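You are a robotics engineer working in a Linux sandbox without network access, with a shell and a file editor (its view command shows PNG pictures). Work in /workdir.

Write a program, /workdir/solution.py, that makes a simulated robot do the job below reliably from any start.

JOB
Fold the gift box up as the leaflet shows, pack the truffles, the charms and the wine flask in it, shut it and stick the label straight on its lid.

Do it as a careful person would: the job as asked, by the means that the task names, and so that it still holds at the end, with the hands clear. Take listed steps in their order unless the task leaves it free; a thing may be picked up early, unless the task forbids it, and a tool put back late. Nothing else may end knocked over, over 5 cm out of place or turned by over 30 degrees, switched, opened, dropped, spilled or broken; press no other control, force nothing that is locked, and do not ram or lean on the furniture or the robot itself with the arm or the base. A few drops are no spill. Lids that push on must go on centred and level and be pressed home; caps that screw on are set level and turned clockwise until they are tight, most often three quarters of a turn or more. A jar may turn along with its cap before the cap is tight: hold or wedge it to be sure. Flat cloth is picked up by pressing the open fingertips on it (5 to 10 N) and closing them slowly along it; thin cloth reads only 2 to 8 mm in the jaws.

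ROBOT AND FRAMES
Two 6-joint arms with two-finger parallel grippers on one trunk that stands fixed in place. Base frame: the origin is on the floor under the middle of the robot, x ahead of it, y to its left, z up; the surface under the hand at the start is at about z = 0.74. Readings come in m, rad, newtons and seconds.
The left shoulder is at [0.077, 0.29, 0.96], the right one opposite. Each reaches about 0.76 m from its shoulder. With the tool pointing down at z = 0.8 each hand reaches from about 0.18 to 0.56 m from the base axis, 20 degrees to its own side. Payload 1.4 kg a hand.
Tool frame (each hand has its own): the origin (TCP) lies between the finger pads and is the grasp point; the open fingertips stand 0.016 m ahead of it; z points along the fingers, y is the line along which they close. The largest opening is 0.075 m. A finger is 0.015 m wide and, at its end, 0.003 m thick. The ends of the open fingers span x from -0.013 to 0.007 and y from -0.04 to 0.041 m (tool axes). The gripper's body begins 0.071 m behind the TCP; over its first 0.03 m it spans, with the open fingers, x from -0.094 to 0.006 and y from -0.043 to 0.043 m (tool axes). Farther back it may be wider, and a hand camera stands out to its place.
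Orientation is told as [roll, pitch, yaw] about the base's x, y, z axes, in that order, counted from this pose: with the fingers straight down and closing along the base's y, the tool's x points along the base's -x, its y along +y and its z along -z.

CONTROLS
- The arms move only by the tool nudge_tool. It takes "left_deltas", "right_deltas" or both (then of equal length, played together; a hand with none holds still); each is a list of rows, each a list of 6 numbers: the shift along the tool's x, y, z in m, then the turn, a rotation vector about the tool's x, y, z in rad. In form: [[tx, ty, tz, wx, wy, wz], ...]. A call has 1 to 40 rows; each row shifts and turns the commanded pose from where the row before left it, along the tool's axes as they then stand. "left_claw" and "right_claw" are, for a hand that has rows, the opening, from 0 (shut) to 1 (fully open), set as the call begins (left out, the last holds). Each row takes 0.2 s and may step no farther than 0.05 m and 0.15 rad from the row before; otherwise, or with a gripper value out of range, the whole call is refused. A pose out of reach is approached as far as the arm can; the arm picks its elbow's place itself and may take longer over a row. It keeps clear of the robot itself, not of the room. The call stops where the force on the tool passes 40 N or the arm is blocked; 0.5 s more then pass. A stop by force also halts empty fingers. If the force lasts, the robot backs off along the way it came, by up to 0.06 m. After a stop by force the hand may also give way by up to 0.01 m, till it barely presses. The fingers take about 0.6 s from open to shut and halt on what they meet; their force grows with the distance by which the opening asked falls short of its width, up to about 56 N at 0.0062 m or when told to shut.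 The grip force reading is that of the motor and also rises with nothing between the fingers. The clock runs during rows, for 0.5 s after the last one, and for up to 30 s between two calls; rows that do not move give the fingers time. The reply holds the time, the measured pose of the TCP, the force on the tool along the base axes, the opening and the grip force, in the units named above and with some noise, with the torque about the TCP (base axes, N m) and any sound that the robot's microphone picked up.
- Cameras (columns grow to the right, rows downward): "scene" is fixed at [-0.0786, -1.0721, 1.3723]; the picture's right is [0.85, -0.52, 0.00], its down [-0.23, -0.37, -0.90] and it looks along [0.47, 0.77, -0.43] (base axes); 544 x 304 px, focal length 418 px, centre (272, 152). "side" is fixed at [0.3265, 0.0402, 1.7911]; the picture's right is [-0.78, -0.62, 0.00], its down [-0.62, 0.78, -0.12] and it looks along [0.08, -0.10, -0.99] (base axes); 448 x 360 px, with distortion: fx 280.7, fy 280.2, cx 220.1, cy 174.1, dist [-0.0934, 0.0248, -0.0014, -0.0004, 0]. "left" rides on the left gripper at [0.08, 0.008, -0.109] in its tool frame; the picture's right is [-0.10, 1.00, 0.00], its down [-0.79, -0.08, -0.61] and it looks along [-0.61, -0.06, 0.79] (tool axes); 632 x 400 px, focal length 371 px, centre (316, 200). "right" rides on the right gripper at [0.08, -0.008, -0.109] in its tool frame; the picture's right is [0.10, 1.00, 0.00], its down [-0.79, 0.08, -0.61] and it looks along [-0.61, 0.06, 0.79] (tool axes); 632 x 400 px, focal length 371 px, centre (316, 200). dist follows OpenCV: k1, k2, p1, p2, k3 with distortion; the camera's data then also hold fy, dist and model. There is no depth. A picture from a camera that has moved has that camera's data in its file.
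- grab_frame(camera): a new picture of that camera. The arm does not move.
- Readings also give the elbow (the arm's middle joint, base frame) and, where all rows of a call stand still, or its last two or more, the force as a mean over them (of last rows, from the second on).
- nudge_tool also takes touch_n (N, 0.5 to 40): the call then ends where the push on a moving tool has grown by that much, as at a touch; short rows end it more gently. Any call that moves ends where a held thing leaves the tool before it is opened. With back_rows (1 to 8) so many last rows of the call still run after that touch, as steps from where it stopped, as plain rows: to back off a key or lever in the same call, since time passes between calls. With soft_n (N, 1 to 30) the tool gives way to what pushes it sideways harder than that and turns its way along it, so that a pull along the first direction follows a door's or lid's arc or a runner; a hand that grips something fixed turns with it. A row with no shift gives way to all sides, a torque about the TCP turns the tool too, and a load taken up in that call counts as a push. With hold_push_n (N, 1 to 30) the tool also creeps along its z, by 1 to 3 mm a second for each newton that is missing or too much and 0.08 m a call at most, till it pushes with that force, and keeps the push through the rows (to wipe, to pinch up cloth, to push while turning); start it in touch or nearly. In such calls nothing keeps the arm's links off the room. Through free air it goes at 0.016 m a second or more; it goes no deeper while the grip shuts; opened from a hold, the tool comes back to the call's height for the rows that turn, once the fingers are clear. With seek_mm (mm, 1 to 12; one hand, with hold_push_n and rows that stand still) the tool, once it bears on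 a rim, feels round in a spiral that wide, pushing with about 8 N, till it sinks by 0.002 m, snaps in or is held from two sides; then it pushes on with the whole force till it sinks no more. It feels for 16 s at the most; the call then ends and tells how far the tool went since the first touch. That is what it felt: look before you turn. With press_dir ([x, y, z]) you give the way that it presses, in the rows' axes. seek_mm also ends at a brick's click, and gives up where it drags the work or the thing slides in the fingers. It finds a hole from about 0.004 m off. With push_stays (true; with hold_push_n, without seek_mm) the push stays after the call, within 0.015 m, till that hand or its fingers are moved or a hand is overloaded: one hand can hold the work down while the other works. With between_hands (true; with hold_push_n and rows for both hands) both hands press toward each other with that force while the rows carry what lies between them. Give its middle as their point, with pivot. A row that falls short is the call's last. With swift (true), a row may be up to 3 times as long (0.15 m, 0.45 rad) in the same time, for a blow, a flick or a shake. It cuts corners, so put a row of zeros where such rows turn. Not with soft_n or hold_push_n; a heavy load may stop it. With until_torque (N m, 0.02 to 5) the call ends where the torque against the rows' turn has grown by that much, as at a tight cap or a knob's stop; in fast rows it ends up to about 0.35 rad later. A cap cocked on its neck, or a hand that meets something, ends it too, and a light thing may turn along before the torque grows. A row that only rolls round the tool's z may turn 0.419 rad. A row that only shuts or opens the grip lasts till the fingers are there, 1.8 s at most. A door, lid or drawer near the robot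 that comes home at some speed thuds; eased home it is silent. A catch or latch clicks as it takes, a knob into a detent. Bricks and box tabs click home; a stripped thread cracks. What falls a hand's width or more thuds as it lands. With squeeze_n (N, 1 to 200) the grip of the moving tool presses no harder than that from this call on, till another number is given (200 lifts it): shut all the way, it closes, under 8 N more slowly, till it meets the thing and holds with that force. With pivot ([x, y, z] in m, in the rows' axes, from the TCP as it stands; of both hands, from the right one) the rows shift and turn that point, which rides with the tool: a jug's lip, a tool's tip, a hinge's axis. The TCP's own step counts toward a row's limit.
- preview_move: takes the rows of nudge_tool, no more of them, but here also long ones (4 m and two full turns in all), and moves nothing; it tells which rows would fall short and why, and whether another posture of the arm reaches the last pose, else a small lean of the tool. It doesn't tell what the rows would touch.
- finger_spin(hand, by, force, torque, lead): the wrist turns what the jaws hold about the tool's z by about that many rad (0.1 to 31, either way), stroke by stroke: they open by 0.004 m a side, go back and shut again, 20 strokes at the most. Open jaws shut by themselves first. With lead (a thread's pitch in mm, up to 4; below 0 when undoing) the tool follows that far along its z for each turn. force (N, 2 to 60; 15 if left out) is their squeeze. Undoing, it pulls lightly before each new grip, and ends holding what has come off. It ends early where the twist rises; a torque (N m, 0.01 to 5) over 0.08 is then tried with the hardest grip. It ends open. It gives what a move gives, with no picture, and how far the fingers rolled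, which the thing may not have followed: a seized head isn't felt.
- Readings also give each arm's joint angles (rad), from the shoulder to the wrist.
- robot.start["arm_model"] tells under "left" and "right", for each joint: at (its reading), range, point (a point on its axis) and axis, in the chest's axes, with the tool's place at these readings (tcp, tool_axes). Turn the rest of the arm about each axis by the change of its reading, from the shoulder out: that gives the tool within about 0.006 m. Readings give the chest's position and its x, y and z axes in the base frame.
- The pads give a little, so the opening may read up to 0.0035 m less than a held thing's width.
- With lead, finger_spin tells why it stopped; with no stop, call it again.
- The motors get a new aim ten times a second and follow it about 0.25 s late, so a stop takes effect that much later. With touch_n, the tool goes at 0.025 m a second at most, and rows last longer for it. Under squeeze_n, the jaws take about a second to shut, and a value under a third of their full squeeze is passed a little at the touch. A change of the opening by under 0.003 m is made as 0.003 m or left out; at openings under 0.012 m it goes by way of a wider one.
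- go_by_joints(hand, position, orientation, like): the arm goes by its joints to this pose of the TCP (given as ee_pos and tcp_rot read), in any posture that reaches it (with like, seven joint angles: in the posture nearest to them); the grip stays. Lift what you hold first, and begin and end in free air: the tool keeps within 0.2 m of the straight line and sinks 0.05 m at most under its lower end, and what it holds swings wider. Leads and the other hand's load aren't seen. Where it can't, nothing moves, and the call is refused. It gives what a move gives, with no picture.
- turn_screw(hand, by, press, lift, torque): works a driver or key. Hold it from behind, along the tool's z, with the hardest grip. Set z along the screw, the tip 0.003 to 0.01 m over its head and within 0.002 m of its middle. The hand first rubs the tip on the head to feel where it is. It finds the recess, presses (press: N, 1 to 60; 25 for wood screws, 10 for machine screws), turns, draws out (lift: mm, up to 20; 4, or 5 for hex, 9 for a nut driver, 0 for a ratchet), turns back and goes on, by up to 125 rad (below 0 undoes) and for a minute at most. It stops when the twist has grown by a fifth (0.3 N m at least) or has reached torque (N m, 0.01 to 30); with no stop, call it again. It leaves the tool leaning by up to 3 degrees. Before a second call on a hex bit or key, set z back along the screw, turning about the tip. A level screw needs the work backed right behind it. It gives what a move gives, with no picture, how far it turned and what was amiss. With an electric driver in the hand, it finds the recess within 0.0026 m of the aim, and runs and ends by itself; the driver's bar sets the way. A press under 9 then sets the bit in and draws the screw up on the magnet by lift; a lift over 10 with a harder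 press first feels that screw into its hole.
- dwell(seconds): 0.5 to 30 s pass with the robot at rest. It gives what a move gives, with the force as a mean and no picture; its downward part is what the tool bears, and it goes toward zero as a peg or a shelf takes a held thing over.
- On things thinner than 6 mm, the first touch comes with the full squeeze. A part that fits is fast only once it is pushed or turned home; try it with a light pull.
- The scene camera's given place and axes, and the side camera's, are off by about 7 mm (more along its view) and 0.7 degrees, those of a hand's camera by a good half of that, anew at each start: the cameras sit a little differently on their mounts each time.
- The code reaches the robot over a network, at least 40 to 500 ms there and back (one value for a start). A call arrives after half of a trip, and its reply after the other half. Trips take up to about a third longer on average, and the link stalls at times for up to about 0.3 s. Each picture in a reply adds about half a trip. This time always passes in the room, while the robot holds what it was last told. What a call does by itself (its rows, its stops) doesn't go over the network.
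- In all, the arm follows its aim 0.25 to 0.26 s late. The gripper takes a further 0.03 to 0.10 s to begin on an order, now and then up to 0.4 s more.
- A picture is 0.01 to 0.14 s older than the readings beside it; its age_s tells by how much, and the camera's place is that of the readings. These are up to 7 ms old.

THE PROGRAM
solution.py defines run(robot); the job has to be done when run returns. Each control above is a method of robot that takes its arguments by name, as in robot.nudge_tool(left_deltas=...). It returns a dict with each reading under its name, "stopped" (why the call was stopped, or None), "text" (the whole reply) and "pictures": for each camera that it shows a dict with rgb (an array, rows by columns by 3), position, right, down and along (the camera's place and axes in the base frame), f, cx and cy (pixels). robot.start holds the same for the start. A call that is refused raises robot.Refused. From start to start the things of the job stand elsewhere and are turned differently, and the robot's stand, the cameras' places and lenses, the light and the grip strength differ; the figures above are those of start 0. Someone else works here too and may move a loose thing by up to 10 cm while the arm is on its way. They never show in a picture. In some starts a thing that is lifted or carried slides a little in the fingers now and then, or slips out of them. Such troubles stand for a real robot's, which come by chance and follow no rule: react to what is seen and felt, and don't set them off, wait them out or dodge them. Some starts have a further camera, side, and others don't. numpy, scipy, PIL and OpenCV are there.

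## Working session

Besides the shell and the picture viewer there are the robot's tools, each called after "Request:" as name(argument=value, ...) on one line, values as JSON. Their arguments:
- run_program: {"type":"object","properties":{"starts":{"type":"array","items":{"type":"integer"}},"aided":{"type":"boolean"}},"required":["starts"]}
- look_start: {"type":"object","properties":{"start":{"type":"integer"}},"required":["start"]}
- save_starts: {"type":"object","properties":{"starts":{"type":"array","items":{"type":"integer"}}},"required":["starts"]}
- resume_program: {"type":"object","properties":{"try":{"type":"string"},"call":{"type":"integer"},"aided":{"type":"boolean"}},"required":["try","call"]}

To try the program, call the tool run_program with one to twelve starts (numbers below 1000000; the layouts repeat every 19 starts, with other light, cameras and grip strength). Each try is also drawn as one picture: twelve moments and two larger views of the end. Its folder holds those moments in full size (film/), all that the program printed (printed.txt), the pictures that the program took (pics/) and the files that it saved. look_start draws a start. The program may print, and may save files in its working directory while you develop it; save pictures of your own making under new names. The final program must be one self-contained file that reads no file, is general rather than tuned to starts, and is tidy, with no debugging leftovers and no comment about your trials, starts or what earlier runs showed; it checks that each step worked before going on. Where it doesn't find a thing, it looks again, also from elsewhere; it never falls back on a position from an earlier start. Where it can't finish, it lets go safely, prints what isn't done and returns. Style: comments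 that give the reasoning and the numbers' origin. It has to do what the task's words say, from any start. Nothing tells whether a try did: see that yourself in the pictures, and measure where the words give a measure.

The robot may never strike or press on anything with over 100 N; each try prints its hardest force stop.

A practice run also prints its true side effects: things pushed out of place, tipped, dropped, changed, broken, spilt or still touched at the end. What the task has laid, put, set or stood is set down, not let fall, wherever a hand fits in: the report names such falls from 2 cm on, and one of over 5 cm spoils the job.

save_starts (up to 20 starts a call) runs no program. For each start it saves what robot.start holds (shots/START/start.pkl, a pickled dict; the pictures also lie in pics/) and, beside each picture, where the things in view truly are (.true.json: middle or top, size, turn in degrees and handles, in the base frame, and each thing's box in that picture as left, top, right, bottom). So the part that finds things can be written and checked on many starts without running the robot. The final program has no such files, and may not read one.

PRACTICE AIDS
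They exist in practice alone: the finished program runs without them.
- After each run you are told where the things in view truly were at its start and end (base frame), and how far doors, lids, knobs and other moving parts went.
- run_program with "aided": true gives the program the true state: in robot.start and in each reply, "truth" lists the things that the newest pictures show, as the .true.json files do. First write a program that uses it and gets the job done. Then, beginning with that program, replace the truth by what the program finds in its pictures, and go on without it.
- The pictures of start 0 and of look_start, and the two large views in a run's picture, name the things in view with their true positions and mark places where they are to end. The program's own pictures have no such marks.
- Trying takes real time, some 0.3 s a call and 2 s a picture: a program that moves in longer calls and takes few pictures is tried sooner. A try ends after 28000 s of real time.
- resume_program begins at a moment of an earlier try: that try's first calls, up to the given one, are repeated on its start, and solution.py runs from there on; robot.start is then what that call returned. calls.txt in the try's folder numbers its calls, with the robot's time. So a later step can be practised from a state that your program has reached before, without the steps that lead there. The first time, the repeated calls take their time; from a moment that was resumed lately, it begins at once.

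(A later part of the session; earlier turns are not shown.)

View /workdir/v/a.png

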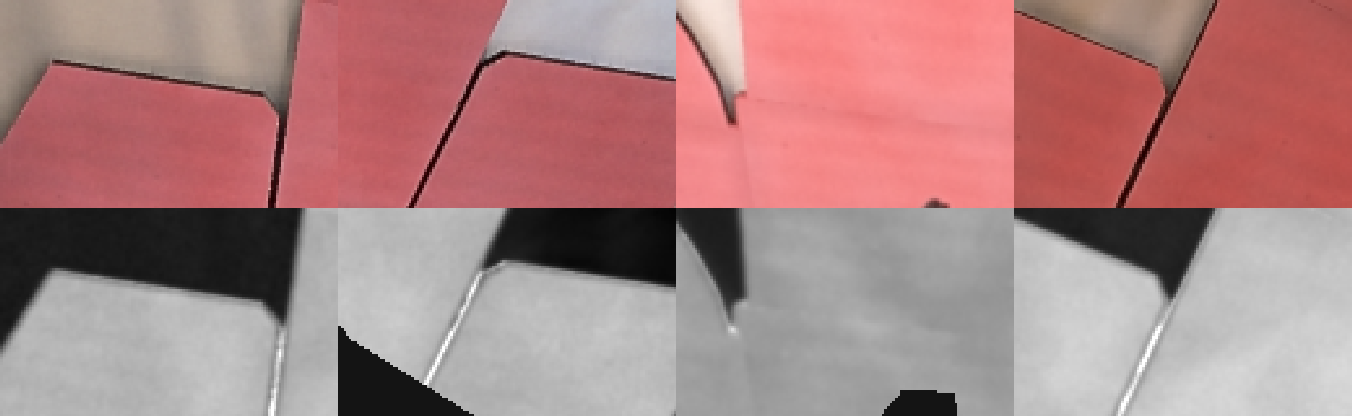

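```bash
cd /workdir && ls -la . src dev tools | head -150 && wc -l src/*.py dev/steps.py
```

```text
.:
total 104
drwxr-xr-x 12 agent agent  4096 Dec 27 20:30 .
drwxr-xr-x 22 root  root   4096 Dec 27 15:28 ..
drwxr-xr-x  2 agent agent  4096 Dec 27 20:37 __pycache__
drwxr-xr-x  3 agent agent  4096 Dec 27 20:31 dev
drwxr-xr-x  3 agent agent  4096 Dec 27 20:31 old
drwxr-xr-x  2 agent agent  4096 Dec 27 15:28 pics
drwxr-xr-x 85 agent agent  4096 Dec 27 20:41 runs
drwxr-xr-x 21 agent agent  4096 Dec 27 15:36 shots
-rw-r--r--  1 agent agent 42554 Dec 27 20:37 solution.py
drwxr-xr-x  2 agent agent  4096 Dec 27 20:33 src
drwxr-xr-x  3 agent agent  4096 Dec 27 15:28 start0
drwxr-xr-x  3 agent agent  4096 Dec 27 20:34 tools
drwxr-xr-x  2 agent agent  4096 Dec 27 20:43 v

dev:
total 144
drwxr-xr-x  3 agent agent  4096 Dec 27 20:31 .
drwxr-xr-x 12 agent agent  4096 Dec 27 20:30 ..
drwxr-xr-x  2 agent agent  4096 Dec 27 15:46 __pycache__
-rw-r--r--  1 agent agent  1239 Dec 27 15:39 e1.py
-rw-r--r--  1 agent agent   852 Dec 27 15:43 e2.py
-rw-r--r--  1 agent agent   821 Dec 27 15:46 e3.py
-rw-r--r--  1 agent agent   866 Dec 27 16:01 e4.py
-rw-r--r--  1 agent agent  1168 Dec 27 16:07 e5.py
-rw-r--r--  1 agent agent  1601 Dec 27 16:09 e6.py
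-rw-r--r--  1 agent agent  1753 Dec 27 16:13 e7.py
-rw-r--r--  1 agent agent  1532 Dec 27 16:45 e8.py
-rw-r--r--  1 agent agent  1206 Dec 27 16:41 e9.py
-rw-r--r--  1 agent agent  1166 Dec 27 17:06 f1.py
-rw-r--r--  1 agent agent   829 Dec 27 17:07 f2.py
-rw-r--r--  1 agent agent  1497 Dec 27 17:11 f3.py
-rw-r--r--  1 agent agent   733 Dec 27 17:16 f4.py
-rw-r--r--  1 agent agent  1134 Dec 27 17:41 f5.py
-rw-r--r--  1 agent agent  1508 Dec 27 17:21 f6.py
-rw-r--r--  1 agent agent   168 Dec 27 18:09 g1.py
-rw-r--r--  1 agent agent  1129 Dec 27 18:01 g2.py
-rw-r--r--  1 agent agent   163 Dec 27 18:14 g3.py
-rw-r--r--  1 agent agent   233 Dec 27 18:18 g4.py
-rw-r--r--  1 agent agent   258 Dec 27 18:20 g5.py
-rw-r--r--  1 agent agent   662 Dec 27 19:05 g6.py
-rw-r--r--  1 agent agent  1145 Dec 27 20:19 g7.py
-rw-r--r--  1 agent agent  1802 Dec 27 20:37 h1.py
-rw-r--r--  1 agent agent  1536 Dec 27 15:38 k0.py
-rw-r--r--  1 agent agent  1633 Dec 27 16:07 m0.py
-rw-r--r--  1 agent agent  4189 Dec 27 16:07 m1.py
-rw-r--r--  1 agent agent   992 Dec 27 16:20 m2.py
-rw-r--r--  1 agent agent 19884 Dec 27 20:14 steps.py

src:
total 56
drwxr-xr-x  2 agent agent  4096 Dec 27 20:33 .
drwxr-xr-x 12 agent agent  4096 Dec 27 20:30 ..
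-rw-r--r--  1 agent agent  6065 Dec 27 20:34 a_geom.py
-rw-r--r--  1 agent agent  8727 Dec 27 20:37 b_arm.py
-rw-r--r--  1 agent agent 15990 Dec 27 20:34 c_vision.py
-rw-r--r--  1 agent agent  7331 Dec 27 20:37 d_worker.py
-rw-r--r--  1 agent agent  2639 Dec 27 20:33 x_dev.py

tools:
total 100
drwxr-xr-x  3 agent agent 4096 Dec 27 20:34 .
drwxr-xr-x 12 agent agent 4096 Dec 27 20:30 ..
drwxr-xr-x  2 agent agent 4096 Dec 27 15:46 __pycache__
-rw-r--r--  1 agent agent 1448 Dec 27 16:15 cal1.py
-rw-r--r--  1 agent agent 2688 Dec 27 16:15 cal2.py
-rw-r--r--  1 agent agent 2731 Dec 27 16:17 cal3.py
-rw-r--r--  1 agent agent 1100 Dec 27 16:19 cal4.py
-rw-r--r--  1 agent agent 5697 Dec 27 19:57 chk.py
-rw-r--r--  1 agent agent 2844 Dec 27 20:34 fake.py
-rw-r--r--  1 agent agent 2155 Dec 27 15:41 fit0.py
-rw-r--r--  1 agent agent  338 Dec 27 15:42 half.json
-rw-r--r--  1 agent agent 1234 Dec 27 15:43 kin.py
-rwxr-xr-x  1 agent agent  182 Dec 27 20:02 l.sh
-rwxr-xr-x  1 agent agent  192 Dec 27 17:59 last.sh
-rw-r--r--  1 agent agent 1642 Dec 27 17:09 layouts.py
-rwxr-xr-x  1 agent agent  147 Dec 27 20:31 mk.sh
-rw-r--r--  1 agent agent  374 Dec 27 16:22 mkstate.py
-rw-r--r--  1 agent agent  706 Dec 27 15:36 mont.py
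-rw-r--r--  1 agent agent 1392 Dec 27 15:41 mos.py
-rw-r--r--  1 agent agent 1449 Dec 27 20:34 off.py
-rw-r--r--  1 agent agent  996 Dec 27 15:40 rect.py
-rw-r--r--  1 agent agent 1423 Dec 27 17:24 selfcol.py
-rw-r--r--  1 agent agent 1817 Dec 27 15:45 tips.py
-rw-r--r--  1 agent agent  239 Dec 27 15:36 up.py
  172 src/a_geom.py
  194 src/b_arm.py
  312 src/c_vision.py
  154 src/d_worker.py
   43 src/x_dev.py
  260 dev/steps.py
 1135 total
```

```bash
cd /workdir && cat src/a_geom.py src/b_arm.py
```

```text
import copy
import itertools
import re

import cv2
import numpy as np
from scipy.ndimage import map_coordinates
from scipy.optimize import least_squares
from scipy.spatial.transform import Rotation

# Lengths are in mm and angles in degrees, unless a name says otherwise.
# The "box frame" has its origin under the middle of the box's floor, X toward
# the lid (away from the robot), Y to the left and Z up from the table.
LEFT, RIGHT = 1, -1
NAME = {LEFT: "left", RIGHT: "right"}
TABLE_Z = 740.0
FINGERS_DOWN = np.diag([-1.0, 1.0, -1.0])
TIP = np.array([0.0, 0.0, 16.0])        # end of the shut fingers, tool frame
OPENING = 75.0


# ---------------------------------------------------------------- rigid motions

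def expm(rotvec):
    return cv2.Rodrigues(np.asarray(rotvec, float))[0]


def logm(R):
    return Rotation.from_matrix(R).as_rotvec()


def pose(R=None, p=(0, 0, 0)):
    T = np.eye(4)
    if R is not None:
        T[:3, :3] = R
    T[:3, 3] = p
    return T


def inv(T):
    return pose(T[:3, :3].T, -T[:3, :3].T @ T[:3, 3])


def apply(T, points):
    return np.asarray(points, float) @ T[:3, :3].T + T[:3, 3]


def turn_z(angle):
    return expm([0, 0, np.radians(angle)])


def planar(x, y, yaw, z=TABLE_Z):
    return pose(turn_z(yaw), (x, y, z))


def yaw_of(T):
    return np.degrees(np.arctan2(T[1, 0], T[0, 0]))


def about(point, rotvec_deg):
    """A turn about an axis through `point`."""
    R = expm(np.radians(rotvec_deg))
    return pose(R, point - R @ np.asarray(point, float))


def corners(xs, ys, zs):
    return np.array(list(itertools.product(xs, ys, zs)), float)


def cosd(a):
    return np.cos(np.radians(a))


def sind(a):
    return np.sin(np.radians(a))


def attitude(yaw, lean_x=0.0, lean_y=0.0):
    """Fingers down and turned by yaw; then the wrist leans toward +X and +Y."""
    return expm(np.radians([-lean_y, lean_x, 0])) @ turn_z(yaw) @ FINGERS_DOWN


class Chain:
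    """One arm's kinematics, from the model that the robot gives at the start."""
    JOINTS = [0, 1, 3, 4, 5, 6]         # the third of the seven readings is a dummy

    def __init__(self, model, chest):
        self.at = np.array(model["at"])[self.JOINTS]
        self.range = np.array(model["range"])[self.JOINTS]
        self.points = apply(chest, 1e3 * np.array(model["point"])[self.JOINTS])
        axes = np.array(model["axis"])[self.JOINTS] @ chest[:3, :3].T
        self.axes = axes / np.linalg.norm(axes, axis=1)[:, None]
        R = Rotation.from_matrix(np.array(model["tool_axes"]).T).as_matrix()
        self.tool = chest @ pose(R, 1e3 * np.array(model["tcp"]))

    def forward(self, q):
        """The tool's pose, the Jacobian and a point on each joint's axis."""
        T, axes, points = np.eye(4), [], []
        for axis, point, angle in zip(self.axes, self.points, q - self.at):
            axes.append(T[:3, :3] @ axis)
            points.append(apply(T, point))
            R = expm(axis * angle)
            T = T @ pose(R, point - R @ point)
        T, axes, points = T @ self.tool, np.array(axes), np.array(points)
        return T, np.vstack([np.cross(axes, T[:3, 3] - points).T, axes.T]), points

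    def inverse(self, goal, q):
        """Joint angles for a pose, searched from q, and what is left over in mm."""
        scale = np.array([1, 1, 1, 300, 300, 300.0])
        for _ in range(40):
            T, J, _ = self.forward(q)
            e = scale * np.r_[goal[:3, 3] - T[:3, 3], logm(goal[:3, :3] @ T[:3, :3].T)]
            if np.abs(e).max() < 0.01:
                break
            J = J * scale[:, None]
            step = np.linalg.solve(J.T @ J + 10 * np.eye(6), J.T @ e)
            q = np.clip(q + step * min(1, 0.4 / np.abs(step).max()), *self.range.T)
        return q, np.linalg.norm(e)


# ---------------------------------------------------------------- the box blank

def _both(half):
    return half + [(x, -y) for x, y in half[::-1]]


def _make_panels():
    """name: (parent, point on the crease, axis that folds it up, flat outline)."""
    panels = {
        "floor": (None, None, None, _both([(-56.5, 93.4), (56.5, 93.4)])),
        "front": ("floor", (-56.5, 0), (0, 1), _both([(-127.5, 90), (-56.5, 90)])),
        "back": ("floor", (56.5, 0), (0, -1), _both([(56.5, 90), (127.5, 90)])),
        "lid": ("back", (127.5, 0), (0, -1), _both([(127.5, 82), (237, 82)])),
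        "tuck": ("lid", (237, 0), (0, -1),
                 _both([(237, 77), (278, 77), (289, 74), (297, 66), (300, 55)])),
    }
    ear = [(60, 90), (60, 140.5), (110, 140.5), (123.5, 117), (125.5, 90)]
    wing = [(129, 82), (130.5, 92), (135, 103), (142, 114), (151, 125), (162, 135),
            (175, 144), (208, 144), (230, 82)]
    for s in (LEFT, RIGHT):
        for name, parent, y, outline in (
                ("front ear", "front", 90, [(-x, y) for x, y in ear]),
                ("back ear", "back", 90, ear),
                ("wing", "lid", 82, wing),
                ("outer", "floor", 93.4, [(-58, 93.4), (-58, 164.4), (58, 164.4), (58, 93.4)]),
                ("top", ("outer", s), 164.4, [(-56, 164.4), (-55, 171.2), (55, 171.2), (56, 164.4)]),
                ("inner", ("top", s), 171.2,
                 [(-55, 171.2), (-51.5, 239.5), (51.5, 239.5), (55, 171.2)])):
            panels[name, s] = (parent, (0, s * y), (s, 0), [(u, s * v) for u, v in outline])
    return panels


PANELS = _make_panels()


def panel_poses(angles, panels=PANELS):
    """For each panel, the motion from its flat place to its folded one."""
    poses = {}
    for name, (parent, point, axis, _) in panels.items():
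        if parent is None:
            poses[name] = np.eye(4)
            continue
        turn = angles.get(name, 0.0) * np.array([*axis, 0.0])
        poses[name] = poses[parent] @ about((*point, 1.0), turn)
    return poses


def lowest(R, width=0.0):
    """The corner of the fingertips (11 mm wide, 3 mm thick) that touches down first."""
    tips = corners((-6, 5.5), (-width / 2 - 2.5, width / 2 + 2.5), [16])
    heights = tips @ R[2]
    return tips[heights < heights.min() + 0.3].mean(0)


# ---------------------------------------------------------------- moving the arms

# Joint stiffness in N mm/rad: the motors' gains (from the lag of the readings
# under load), less a quarter for the links' own flex.
STIFFNESS = 0.75e3 * np.array([300, 330, 400, 17, 14, 10.0])


class Trouble(Exception):
    """A step did not go as it should."""


class Way:
    """A waypoint: the tool's point `point` is at p, and exerts `force` (N) there.

    `step` is the travel per row of 0.2 s on the way to it, `rest` the rows spent there.
    """

    def __init__(self, R, p, point=TIP, force=(0, 0, 0), step=40.0, rest=0):
        self.R, self.p = R, np.array(p, float)
        self.point, self.force = np.array(point, float), np.array(force, float)
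        self.step, self.rest = step, rest

    def pose(self):
        return pose(self.R, self.p - self.R @ self.point)

    def within(self, frame):
        R = frame[:3, :3]
        return Way(R @ self.R, apply(frame, self.p), self.point, R @ self.force,
                   self.step, self.rest)

    def but(self, by=(0, 0, 0), back=0.0, **changes):
        """The same waypoint, shifted, or drawn back along the fingers."""
        way = Way(self.R, self.p + by - back * self.R[:, 2], self.point, self.force, self.step)
        for name, value in changes.items():
            setattr(way, name, np.array(value, float) if name == "force" else value)
        return way

    def rows_from(self, last):
        travel = np.linalg.norm(self.p - apply(last.pose(), self.point))
        turn = np.linalg.norm(logm(last.R.T @ self.R))
        load = np.linalg.norm(self.force - last.force)
        return max(1, int(np.ceil(max(travel / self.step, turn / 0.125, load / 8) - 1e-6)))

    def blend(self, last, t):
        start = apply(last.pose(), self.point)
        return Way(last.R @ expm(t * logm(last.R.T @ self.R)), start + t * (self.p - start),
                   self.point, last.force + t * (self.force - last.force))


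class Arm:
    """One arm: what it was told, what it reads and where it truly is."""

    def __init__(self, side, reply):
        self.side, self.name = side, NAME[side]
        chest = pose(np.array(reply["chest axes"]).T, 1e3 * np.array(reply["chest position"]))
        self.chain = Chain(reply["arm_model"][self.name], chest)
        self.offsets = np.zeros(6)      # true joint angles less the readings
        self.shift = np.zeros(3)        # what is left over near the present work
        self.mount = None               # the hand camera's pose in the tool frame
        self.update(reply)
        self.rebase()

    def update(self, reply):
        R = Rotation.from_euler("xyz", reply[self.name + "_tcp_rot"]).as_matrix()
        self.read = pose(R @ FINGERS_DOWN, 1e3 * np.array(reply[self.name + "_ee_pos"]))
        self.q = np.array(reply[self.name + "_joint angles"])[Chain.JOINTS]
        self.width = 1e3 * reply[self.name + "_width"]
        self.felt = np.array(reply[self.name + "_force"])

    def rebase(self, told=None):
        """Plans on from where the tool is. After a stop the robot counts its rows from there."""
        self.told, self.q_told = self.read if told is None else told, self.q + self.offsets
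        T = self.true()
        self.way = Way(T[:3, :3], apply(T, TIP))

    def true(self):
        T = self.chain.forward(self.q + self.offsets)[0]
        return pose(None, self.shift) @ T @ inv(self.chain.forward(self.q)[0]) @ self.read

    def correct(self, by):
        """The tool has been found to lie `by` from where it was thought to be."""
        self.shift = self.shift + by
        self.way = self.way.but(by)

    def reaches(self, ways, frame, margin=5.0):
        """Whether all the waypoints can be had, with some degrees to spare in each joint."""
        q = self.chain.at
        for way in ways:
            q, miss = self.chain.inverse(frame @ way.pose(), q)
            reading = q - self.offsets
            spare = np.minimum(reading - self.chain.range[:, 0], self.chain.range[:, 1] - reading)
            if miss > 0.5 or np.degrees(spare.min()) < margin:
                return False
        return True

    def command(self, way):
        """The pose to ask for: the soft joints must be aimed past a point to push on it."""
        q, _ = self.chain.inverse(pose(None, -self.shift) @ way.pose(), self.q_told)
        self.q_told = q
        wrench = np.r_[way.force, np.cross(way.R @ way.point, way.force)]
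        q = q + self.chain.forward(q)[1].T @ wrench / STIFFNESS
        return self.chain.forward(q - self.offsets)[0]


class Rig:
    """Plays lists of waypoints on one arm or both."""

    def __init__(self, robot):
        self.robot = robot
        self.arm = {s: Arm(s, robot.start) for s in NAME}
        self.clicks = 0

    def call(self, tool, **arguments):
        reply = getattr(self.robot, tool)(**arguments)
        for arm in self.arm.values():
            arm.update(reply)
        for line in reply["text"].splitlines():
            self.clicks += line.count("click") if line.startswith("heard") else 0
        return reply

    def play(self, paths, opening=None, **options):
        """Moves through paths = {side: [Way, ...]}, given in the base frame.

        Two paths run in step, waypoint by waypoint. `opening` = {side: mm} is set first.
        Gives why the move ended early, or None.
        """
        poses = {s: [self.arm[s].told] for s in paths}
        for k in range(max(map(len, paths.values()))):
            ways = {s: path[min(k, len(path) - 1)] for s, path in paths.items()}
            n = max(way.rows_from(self.arm[s].way) for s, way in ways.items())
            rest = max(path[k].rest for path in paths.values() if k < len(path))
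            for s, way in ways.items():
                arm = self.arm[s]
                poses[s] += [arm.command(way.blend(arm.way, (i + 1) / n)) for i in range(n)]
                poses[s] += [poses[s][-1]] * rest
                arm.way = way
        for s, width in (opening or {}).items():
            options[NAME[s] + "_claw"] = float(np.clip(width / OPENING, 0, 1))
        return self._send(self._split(poses), options)

    def _send(self, poses, options):
        """Sends the poses in calls of at most 40 rows."""
        done, total, restarts = 0, len(next(iter(poses.values()))), 0
        while done < total:
            chunk = self._split({s: [self.arm[s].told] + p[done:done + 30]
                                 for s, p in poses.items()})
            chunk = {s: p[:40] for s, p in chunk.items()}
            extra = len(next(iter(chunk.values()))) - min(30, total - done)
            deltas = {NAME[s] + "_deltas": self._rows([self.arm[s].told] + p)
                      for s, p in chunk.items()}
            reply = self.call("nudge_tool", **deltas, **options)
            short = re.findall(r"(left|right) hand out of reach[^\n]*", reply["text"])
            if not (reply["stopped"] or short):
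                for s in poses:
                    self.arm[s].told = chunk[s][-1]
                done += 30
                continue
            why = str(reply["stopped"] or "out of reach")
            if "held thing left" in why and restarts < 4:
                # Card that gives in the jaws is also reported so; the steps check their grips.
                row = re.search(r"stopped in row (\d+)", reply["text"])
                done += max(0, int(row.group(1)) - 1 - extra) if row else 0
                restarts += 1
                for s in poses:
                    self.arm[s].told = self.arm[s].read
                continue
            for s in poses:
                if reply["stopped"] or NAME[s] in short:
                    self.arm[s].rebase()
                else:
                    self.arm[s].told = chunk[s][-1]
            return why
        return None

    @staticmethod
    def _split(poses):
        """The poses after the first, with more put in where a step is too long for a row."""
        out = {s: [] for s in poses}
        for k in range(1, len(next(iter(poses.values())))):
            steps = {s: inv(p[k - 1]) @ p[k] for s, p in poses.items()}
            n = max(1 + int(max(np.linalg.norm(d[:3, 3]) / 49,
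                                np.linalg.norm(logm(d[:3, :3])) / 0.148))
                    for d in steps.values())
            for s, d in steps.items():
                out[s] += [poses[s][k - 1] @ pose(expm(logm(d[:3, :3]) * t), d[:3, 3] * t)
                           for t in np.arange(1, n + 1) / n]
        return out

    @staticmethod
    def _rows(poses):
        steps = [inv(a) @ b for a, b in zip(poses, poses[1:])]
        return [[*map(float, d[:3, 3] / 1e3), *map(float, logm(d[:3, :3]))] for d in steps]
```

```bash
cd /workdir && cat src/c_vision.py
```

```text
# ---------------------------------------------------------------- seeing

# Each colour test gives about 1 on its thing and 0 or less on what lies around it.
# They use ratios of the channels, so shade and exposure matter little.

def red_card(r, g, b):
    """The card gives 0.24 here, wood 0.03; the last term leaves out the mauve walls."""
    return (r + b - 2 * g - 2 * np.maximum(b - g - 0.15 * (r - g), 0)) / (r + g + b + 30) / 0.24


def hand_hulls(width):
    """Convex pieces that cover a gripper, in its tool frame; the fingers come first."""
    # Sections of a finger: z, x of its sloping side, thickness.
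    sections = ((16, -6, 3), (0, -19, 6), (-21, -37, 17), (-41, -63, 25), (-55, -92, 26))
    fingers = [np.array([(x, g * (width / 2 + y), z) for z, slope, thick in sections[k:k + 2]
                         for x, y in ((slope, 0), (slope, 0.7 * thick), (6, 0), (6, thick))], float)
               for g in (-1, 1) for k in range(len(sections) - 1)]
    return fingers + [corners((-95, 5), (-55, 55), (-57, -101)),        # racks and body
                      corners((-76, -12), (-32, 32), (-100, -230)),     # wrist motors
                      corners((-20, 98), (-26, 26), (-90, -130))]       # camera on its arm


def robot_hulls(arm):
    """Convex pieces that cover an arm and its hand, in the base frame."""
    hand = [apply(arm.true(), hull) for hull in hand_hulls(arm.width)]
    joints = arm.chain.forward(arm.q + arm.offsets)[2]
    joints = [joints[0] * (1, 1, 0) + (0, 0, 870), *joints[1:5], hand[-2].mean(0)]
    cube = corners(*[(-42, 42)] * 3)
    return hand + [np.vstack([a + cube, b + cube]) for a, b in zip(joints, joints[1:])]


SHELF = corners((-120, 125), (-420, 420), (790, 875))     # the arms stand on it


def camera_pose(picture):
    R = np.array([picture["right"], picture["down"], picture["along"]]).T
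    return pose(Rotation.from_matrix(R).as_matrix(), 1e3 * np.array(picture["position"]))


class View:
    """A picture and its camera's pose T, which may be off by `doubt` (mm, degrees).

    `pivot` is the point about which the two doubts are independent.
    """

    def __init__(self, picture, T, pivot, doubt):
        rgb = np.asarray(picture["rgb"])
        self.f = np.array([picture["f"], picture.get("fy", picture["f"])], float)
        self.centre = np.array([picture["cx"], picture["cy"]]) - 0.5
        if picture.get("dist") is not None:
            K = np.array([[self.f[0], 0, self.centre[0]], [0, self.f[1], self.centre[1]], [0, 0, 1]])
            rgb = cv2.undistort(rgb, K, np.array(picture["dist"], float))
        self.rgb = cv2.GaussianBlur(rgb.astype(np.float32), (0, 0), 0.7)
        self.T, self.pivot, self.doubt = T, np.array(pivot, float), doubt
        self.hidden = np.zeros(rgb.shape[:2], np.uint8)
        self._tested = {}

    def test(self, colour):
        """The picture under a colour test, NaN where something stands in the way."""
        if colour not in self._tested:
            values = colour(*np.moveaxis(self.rgb, 2, 0))
            self._tested[colour] = np.where(self.hidden > 0, np.nan, values)
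        return self._tested[colour]

    def pixels(self, local):
        return local[..., :2] / np.maximum(local[..., 2:], 1e-3) * self.f + self.centre

    def project(self, points):
        return self.pixels(apply(inv(self.T), points))

    def paint(self, mask, points):
        """Fills in the convex hull of the points, cut off just before the lens."""
        local = apply(inv(self.T), points)
        seen, behind = local[local[:, 2] >= 15], local[local[:, 2] < 15]
        if len(seen):
            a, b = seen[:, None], behind[None]
            cuts = a + (b - a) * (a[..., 2:] - 15) / (a[..., 2:] - b[..., 2:])
            uv = self.pixels(np.vstack([seen, cuts.reshape(-1, 3)]))
            cv2.fillConvexPoly(mask, cv2.convexHull(np.round(8 * uv).astype(np.int32)), 1, shift=3)

    def hide(self, hulls, margin):
        mask = np.zeros_like(self.hidden)
        for hull in hulls:
            self.paint(mask, hull)
        self.hidden |= cv2.dilate(mask, np.ones((2 * margin + 1,) * 2, np.uint8))


def sample(image, uv, order=1, outside=np.nan):
    return map_coordinates(image, [uv[..., 1], uv[..., 0]], order=order, cval=outside)


class Thing:
    """Something to find by its silhouette: convex panels, a colour test and a pose.

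    A solid is drawn as its panels at several `heights`. Card (heights None) is drawn
    as the face that the camera sees, for its cut edges are not coloured.
    """

    def __init__(self, panels, colour, heights=None, z=TABLE_Z):
        self.panels, self.colour, self.heights = panels, colour, heights
        self.frame, self.angles = planar(0, 0, 0, z), {}
        self.outline, self.rim, self.inside = {}, {}, {}
        for name, (_, _, _, outline) in panels.items():
            points = self.outline[name] = np.c_[outline, np.zeros(len(outline))]
            rim = []
            for a, b in zip(points, np.roll(points, -1, 0)):
                length = np.linalg.norm(b - a)
                along = (b - a) / length
                out = np.cross(along, (0, 0, 1))
                out *= np.sign(out @ (a - points.mean(0)))
                rim += [(a + u * along, along, out) for u in np.arange(2.5, length - 1, 4)]
            self.rim[name] = np.array(rim)
            low, high = points.min(0), points.max(0)
            counts = np.maximum(np.round(np.sqrt((high - low) / 4)), 1)
            grid = corners(*[l + (h - l) * (np.arange(n) + 0.5) / n
                             for l, h, n in zip(low, high, counts)])
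            p, _, out = self.rim[name].transpose(1, 0, 2)
            self.inside[name] = grid[(((grid[:, None] - p) * out).sum(2) < 0).all(1)]

    @classmethod
    def block(cls, size, colour, heights, z):
        x, y = size[0] / 2, size[1] / 2
        return cls({"body": (None, None, None, _both([(-x, y), (x, y)]))}, colour, heights, z)

    def faces(self, view):
        for name, T in panel_poses(self.angles, self.panels).items():
            T = self.frame @ T
            above = apply(inv(T), view.T[:3, 3])[2] > 1
            for z in self.heights or [2.5 if above else -0.5]:
                yield name, T @ pose(None, (0, 0, z))

    def cover(self, view):
        mask = np.zeros_like(view.hidden)
        for name, T in self.faces(view):
            view.paint(mask, apply(T, self.outline[name]))
        return mask

    def hangs_on(self, name, crease):
        while name is not None and name != crease:
            name = self.panels[name][0]
        return name is not None

    def silhouette(self, view):
        """Points on it: their panels, places, pixels and outward normals in the picture."""
        names, rims = [], []
        for name, T in self.faces(view):
            rim = self.rim[name] @ T[:3, :3].T
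            rim[:, 0] += T[:3, 3]
            names += [list(self.panels).index(name)] * len(rim)
            rims.append(rim)
        points, along, out = np.vstack(rims).transpose(1, 0, 2)
        uv = view.project(points)
        normal = (view.project(points + along) - uv)[:, ::-1] * (1, -1)
        normal /= np.linalg.norm(normal, axis=1, keepdims=True) + 1e-9
        normal *= np.sign(((view.project(points + out) - uv) * normal).sum(1))[:, None]
        free = sample(self.cover(view) | view.hidden, uv + 2.5 * normal, 0, 1) == 0
        free &= apply(inv(view.T), points)[:, 2] > 40
        return np.array(names)[free], points[free], uv[free], normal[free]

    def edges(self, view, reach):
        """For each point of the silhouette, how far out the colour ends, within `reach` px."""
        names, points, uv, normal = self.silhouette(view)
        steps = np.arange(-reach - 2, reach + 2.1)
        profile = sample(view.test(self.colour), uv[:, None] + steps[:, None] * normal[:, None])
        drop = np.nan_to_num(profile[:, :-2] - profile[:, 2:])
        k = 1 + (drop[:, 1:-1] * (1 - 0.5 * np.abs(steps[2:-2]) / reach)).argmax(1)
        before, peak, after = (drop[np.arange(len(k)), k + i] for i in (-1, 0, 1))
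        fraction = np.clip(0.5 * (before - after) / np.minimum(before - 2 * peak + after, -1e-6), -1, 1)
        found = peak > 0.15
        return names, points, normal, steps[1:-1][k] + fraction, found

    def fit(self, views, doubt, creases=None, reaches=(24, 16, 10, 6, 4, 3, 3)):
        """Moves the thing, its creases and the cameras till the silhouettes lie on the edges.

        `doubt` is that of its place and turn, `creases` = {name: doubt}. Gives the share
        of the silhouette that then lies on an edge.
        """
        creases = creases or {}
        sigma = np.array([doubt[0], doubt[0], doubt[1], *creases.values()]
                         + [d for view in views for d in view.doubt for _ in range(3)], float)
        moved = np.zeros(len(sigma))
        for reach in reaches:
            rows, errors, scales = [], [], []
            for k, view in enumerate(views):
                names, points, normal, error, found = self.edges(view, reach)
                J, depth = self._slopes(view, names, points, normal, creases)
                row = np.zeros((len(J), len(sigma)))
                first = 3 + len(creases)
                row[:, :first], row[:, first + 6 * k:first + 6 * k + 6] = J[:, :first], J[:, first:]
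                rows.append(row[found])
                errors.append(error[found])
                # Half a pixel from the picture and 0.7 mm from the outline's measures.
                scales.append(np.hypot(0.5, 0.7 * view.f[0] / depth[found]))
            J, error, scale = np.vstack(rows), np.concatenate(errors), np.concatenate(scales)
            step = np.zeros(len(sigma))
            for _ in range(4):
                # Neighbouring points err alike, so five of them count as one.
                slack = np.maximum(reach / 3, scale)
                weight = 0.2 / slack ** 2 / (1 + ((error - J @ step) / slack) ** 2)
                H = J.T @ (J * weight[:, None]) + np.diag(sigma ** -2.0)
                step = np.linalg.solve(H, J.T @ (weight * error) - moved / sigma ** 2)
            moved += step
            self.frame = pose(None, (*step[:2], 0)) @ self.frame @ pose(turn_z(step[2]))
            for name, turn in zip(creases, step[3:]):
                self.angles[name] = self.angles.get(name, 0.0) + turn
            for view, change in zip(views, step[3 + len(creases):].reshape(-1, 6)):
                view.T = pose(None, change[:3]) @ about(view.pivot, change[3:]) @ view.T
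                view.pivot = view.pivot + change[:3]
        self.unsure = np.sqrt(np.diag(np.linalg.inv(H)))[:3 + len(creases)]
        on_edge = np.concatenate([self.edges(view, 3)[4] for view in views])
        return on_edge.mean() if len(on_edge) >= 12 else 0.0

    def _slopes(self, view, names, points, normal, creases):
        """Pixels by which each point moves outward per mm or degree of each unknown."""
        local = apply(inv(view.T), points)
        slope = normal * view.f / local[:, 2:]
        slope = np.c_[slope, -(slope * local[:, :2]).sum(1) / local[:, 2]] @ view.T[:3, :3].T

        def turning(centre):
            return np.radians(np.cross(points - centre, slope))

        columns = [slope[:, :2], turning(self.frame[:3, 3])[:, 2]]
        poses = panel_poses(self.angles, self.panels)
        for crease in creases:
            parent, point, axis, _ = self.panels[crease]
            T = self.frame @ poses[parent]
            rides = np.array([self.hangs_on(name, crease) for name in self.panels])[names]
            columns.append(rides * (turning(apply(T, (*point, 1))) @ (T[:3, :2] @ axis)))
        return np.column_stack(columns + [-slope, -turning(view.pivot)]), local[:, 2]

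    def search(self, views, span, turn, step=10.0):
        """Tries poses all round the present one, and keeps that which fits the colours best.

        The colour must show on the thing and not just outside its silhouette.
        """
        poses = panel_poses(self.angles, self.panels)
        lift = (0, 0, self.heights[-1] if self.heights else 0)
        inside = np.vstack([apply(poses[name], grid) for name, grid in self.inside.items()]) + lift
        ring = np.vstack([apply(poses[name], rim[::4, 0] + step * rim[::4, 2])
                          for name, rim in self.rim.items()]) + lift
        probes = []
        for view in views:
            wide = copy.copy(view)      # takes in what may come into view at other poses
            wide.f = view.f / 2
            free = ring[sample(self.cover(wide), wide.project(apply(self.frame, ring)), 0, 1) == 0]
            weights = np.r_[np.full(len(inside), 1 / len(inside)),
                            np.full(len(free), -0.7 / max(len(free), 20))]
            votes = np.nan_to_num(np.clip(2 * view.test(self.colour) - 1, -1, 1))
            probes.append((view, votes, np.vstack([inside, free]), weights))
        shifts = corners(*[np.arange(-span, span + 1, step)] * 2, [0])
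        best, start = -np.inf, self.frame
        for yaw in np.arange(-turn, turn + 1, 6.0):
            frame = start @ pose(turn_z(yaw))
            score = sum(sample(votes, view.project(apply(frame, points) + shifts[:, None]), 0, 0)
                        @ weights for view, votes, points, weights in probes)
            if score.max() > best:
                best, self.frame = score.max(), pose(None, shifts[score.argmax()]) @ frame
        return best

    def mismatch(self, views):
        """The area, in cm2, that is coloured in the pictures or in the model but not in both."""
        total = 0.0
        for view in views:
            colour, cover = view.test(self.colour), self.cover(view) > 0
            wrong = (cover & (colour < 0.5)) | (~cover & (colour > 0.5))
            depth = np.linalg.norm(self.frame[:3, 3] - view.T[:3, 3])
            total += wrong.sum() * (depth / view.f[0] / 10) ** 2
        return total

    def measure(self, views, crease, angles):
        """Sets a crease to that of the angles which fits best; a tie goes to the present one."""
        expected, costs = self.angles.get(crease, 0.0), []
        for angle in angles:
            self.angles[crease] = angle
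            costs.append(self.mismatch(views) + 0.03 * abs(angle - expected))
        self.angles[crease] = angles[int(np.argmin(costs))]


def finger_apex(view, guess):
    """The top of a fingertip that stands against red card, near the pixel `guess`."""
    x, y = np.round(guess).astype(int) - 30
    patch = view.rgb[y:y + 60, x:x + 60]
    if red_card(*patch[:8].reshape(-1, 3).T).min() < 0.4:
        return None
    patch = cv2.resize(patch[..., 0], None, fx=4, fy=4, interpolation=cv2.INTER_CUBIC)
    dark, bright = np.percentile(patch[-40:], 12), np.median(patch[:40])
    mask = cv2.morphologyEx((patch < (dark + bright) / 2).astype(np.uint8), cv2.MORPH_OPEN,
                            np.ones((7, 7), np.uint8))
    count, labels = cv2.connectedComponents(mask)
    if bright < 1.5 * dark + 10 or count < 2:
        return None
    rows, columns = np.nonzero(labels == 1 + np.bincount(labels[-8:].ravel(), minlength=count)[1:].argmax())
    top = rows.min()
    if not 20 < top < 200:
        return None
    middle = columns[(rows > top + 4) & (rows < top + 12)].mean()
    return np.array([x + (middle + 0.5) / 4, y + top / 4]) - 0.5


def camera_place(view, mount, width):
    """Where a hand camera sits in the tool frame, from the two open fingertips, or None."""
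    half, rays = width / 2 + 1.75, []
    for g in (-1, 1):
        apex = finger_apex(view, view.pixels(apply(inv(mount), (6, g * half, 15.3))))
        if apex is None:
            return None
        rays.append(mount[:3, :3] @ np.r_[(apex - view.centre) / view.f, 1])
    lengths = np.linalg.lstsq(np.c_[-rays[0], rays[1]], (0, 2 * half, 0), rcond=None)[0]
    place = (6, 0, 15.3) - (rays[0] * lengths[0] + rays[1] * lengths[1]) / 2
    return place if np.linalg.norm(place - mount[:3, 3]) < 14 else None
```

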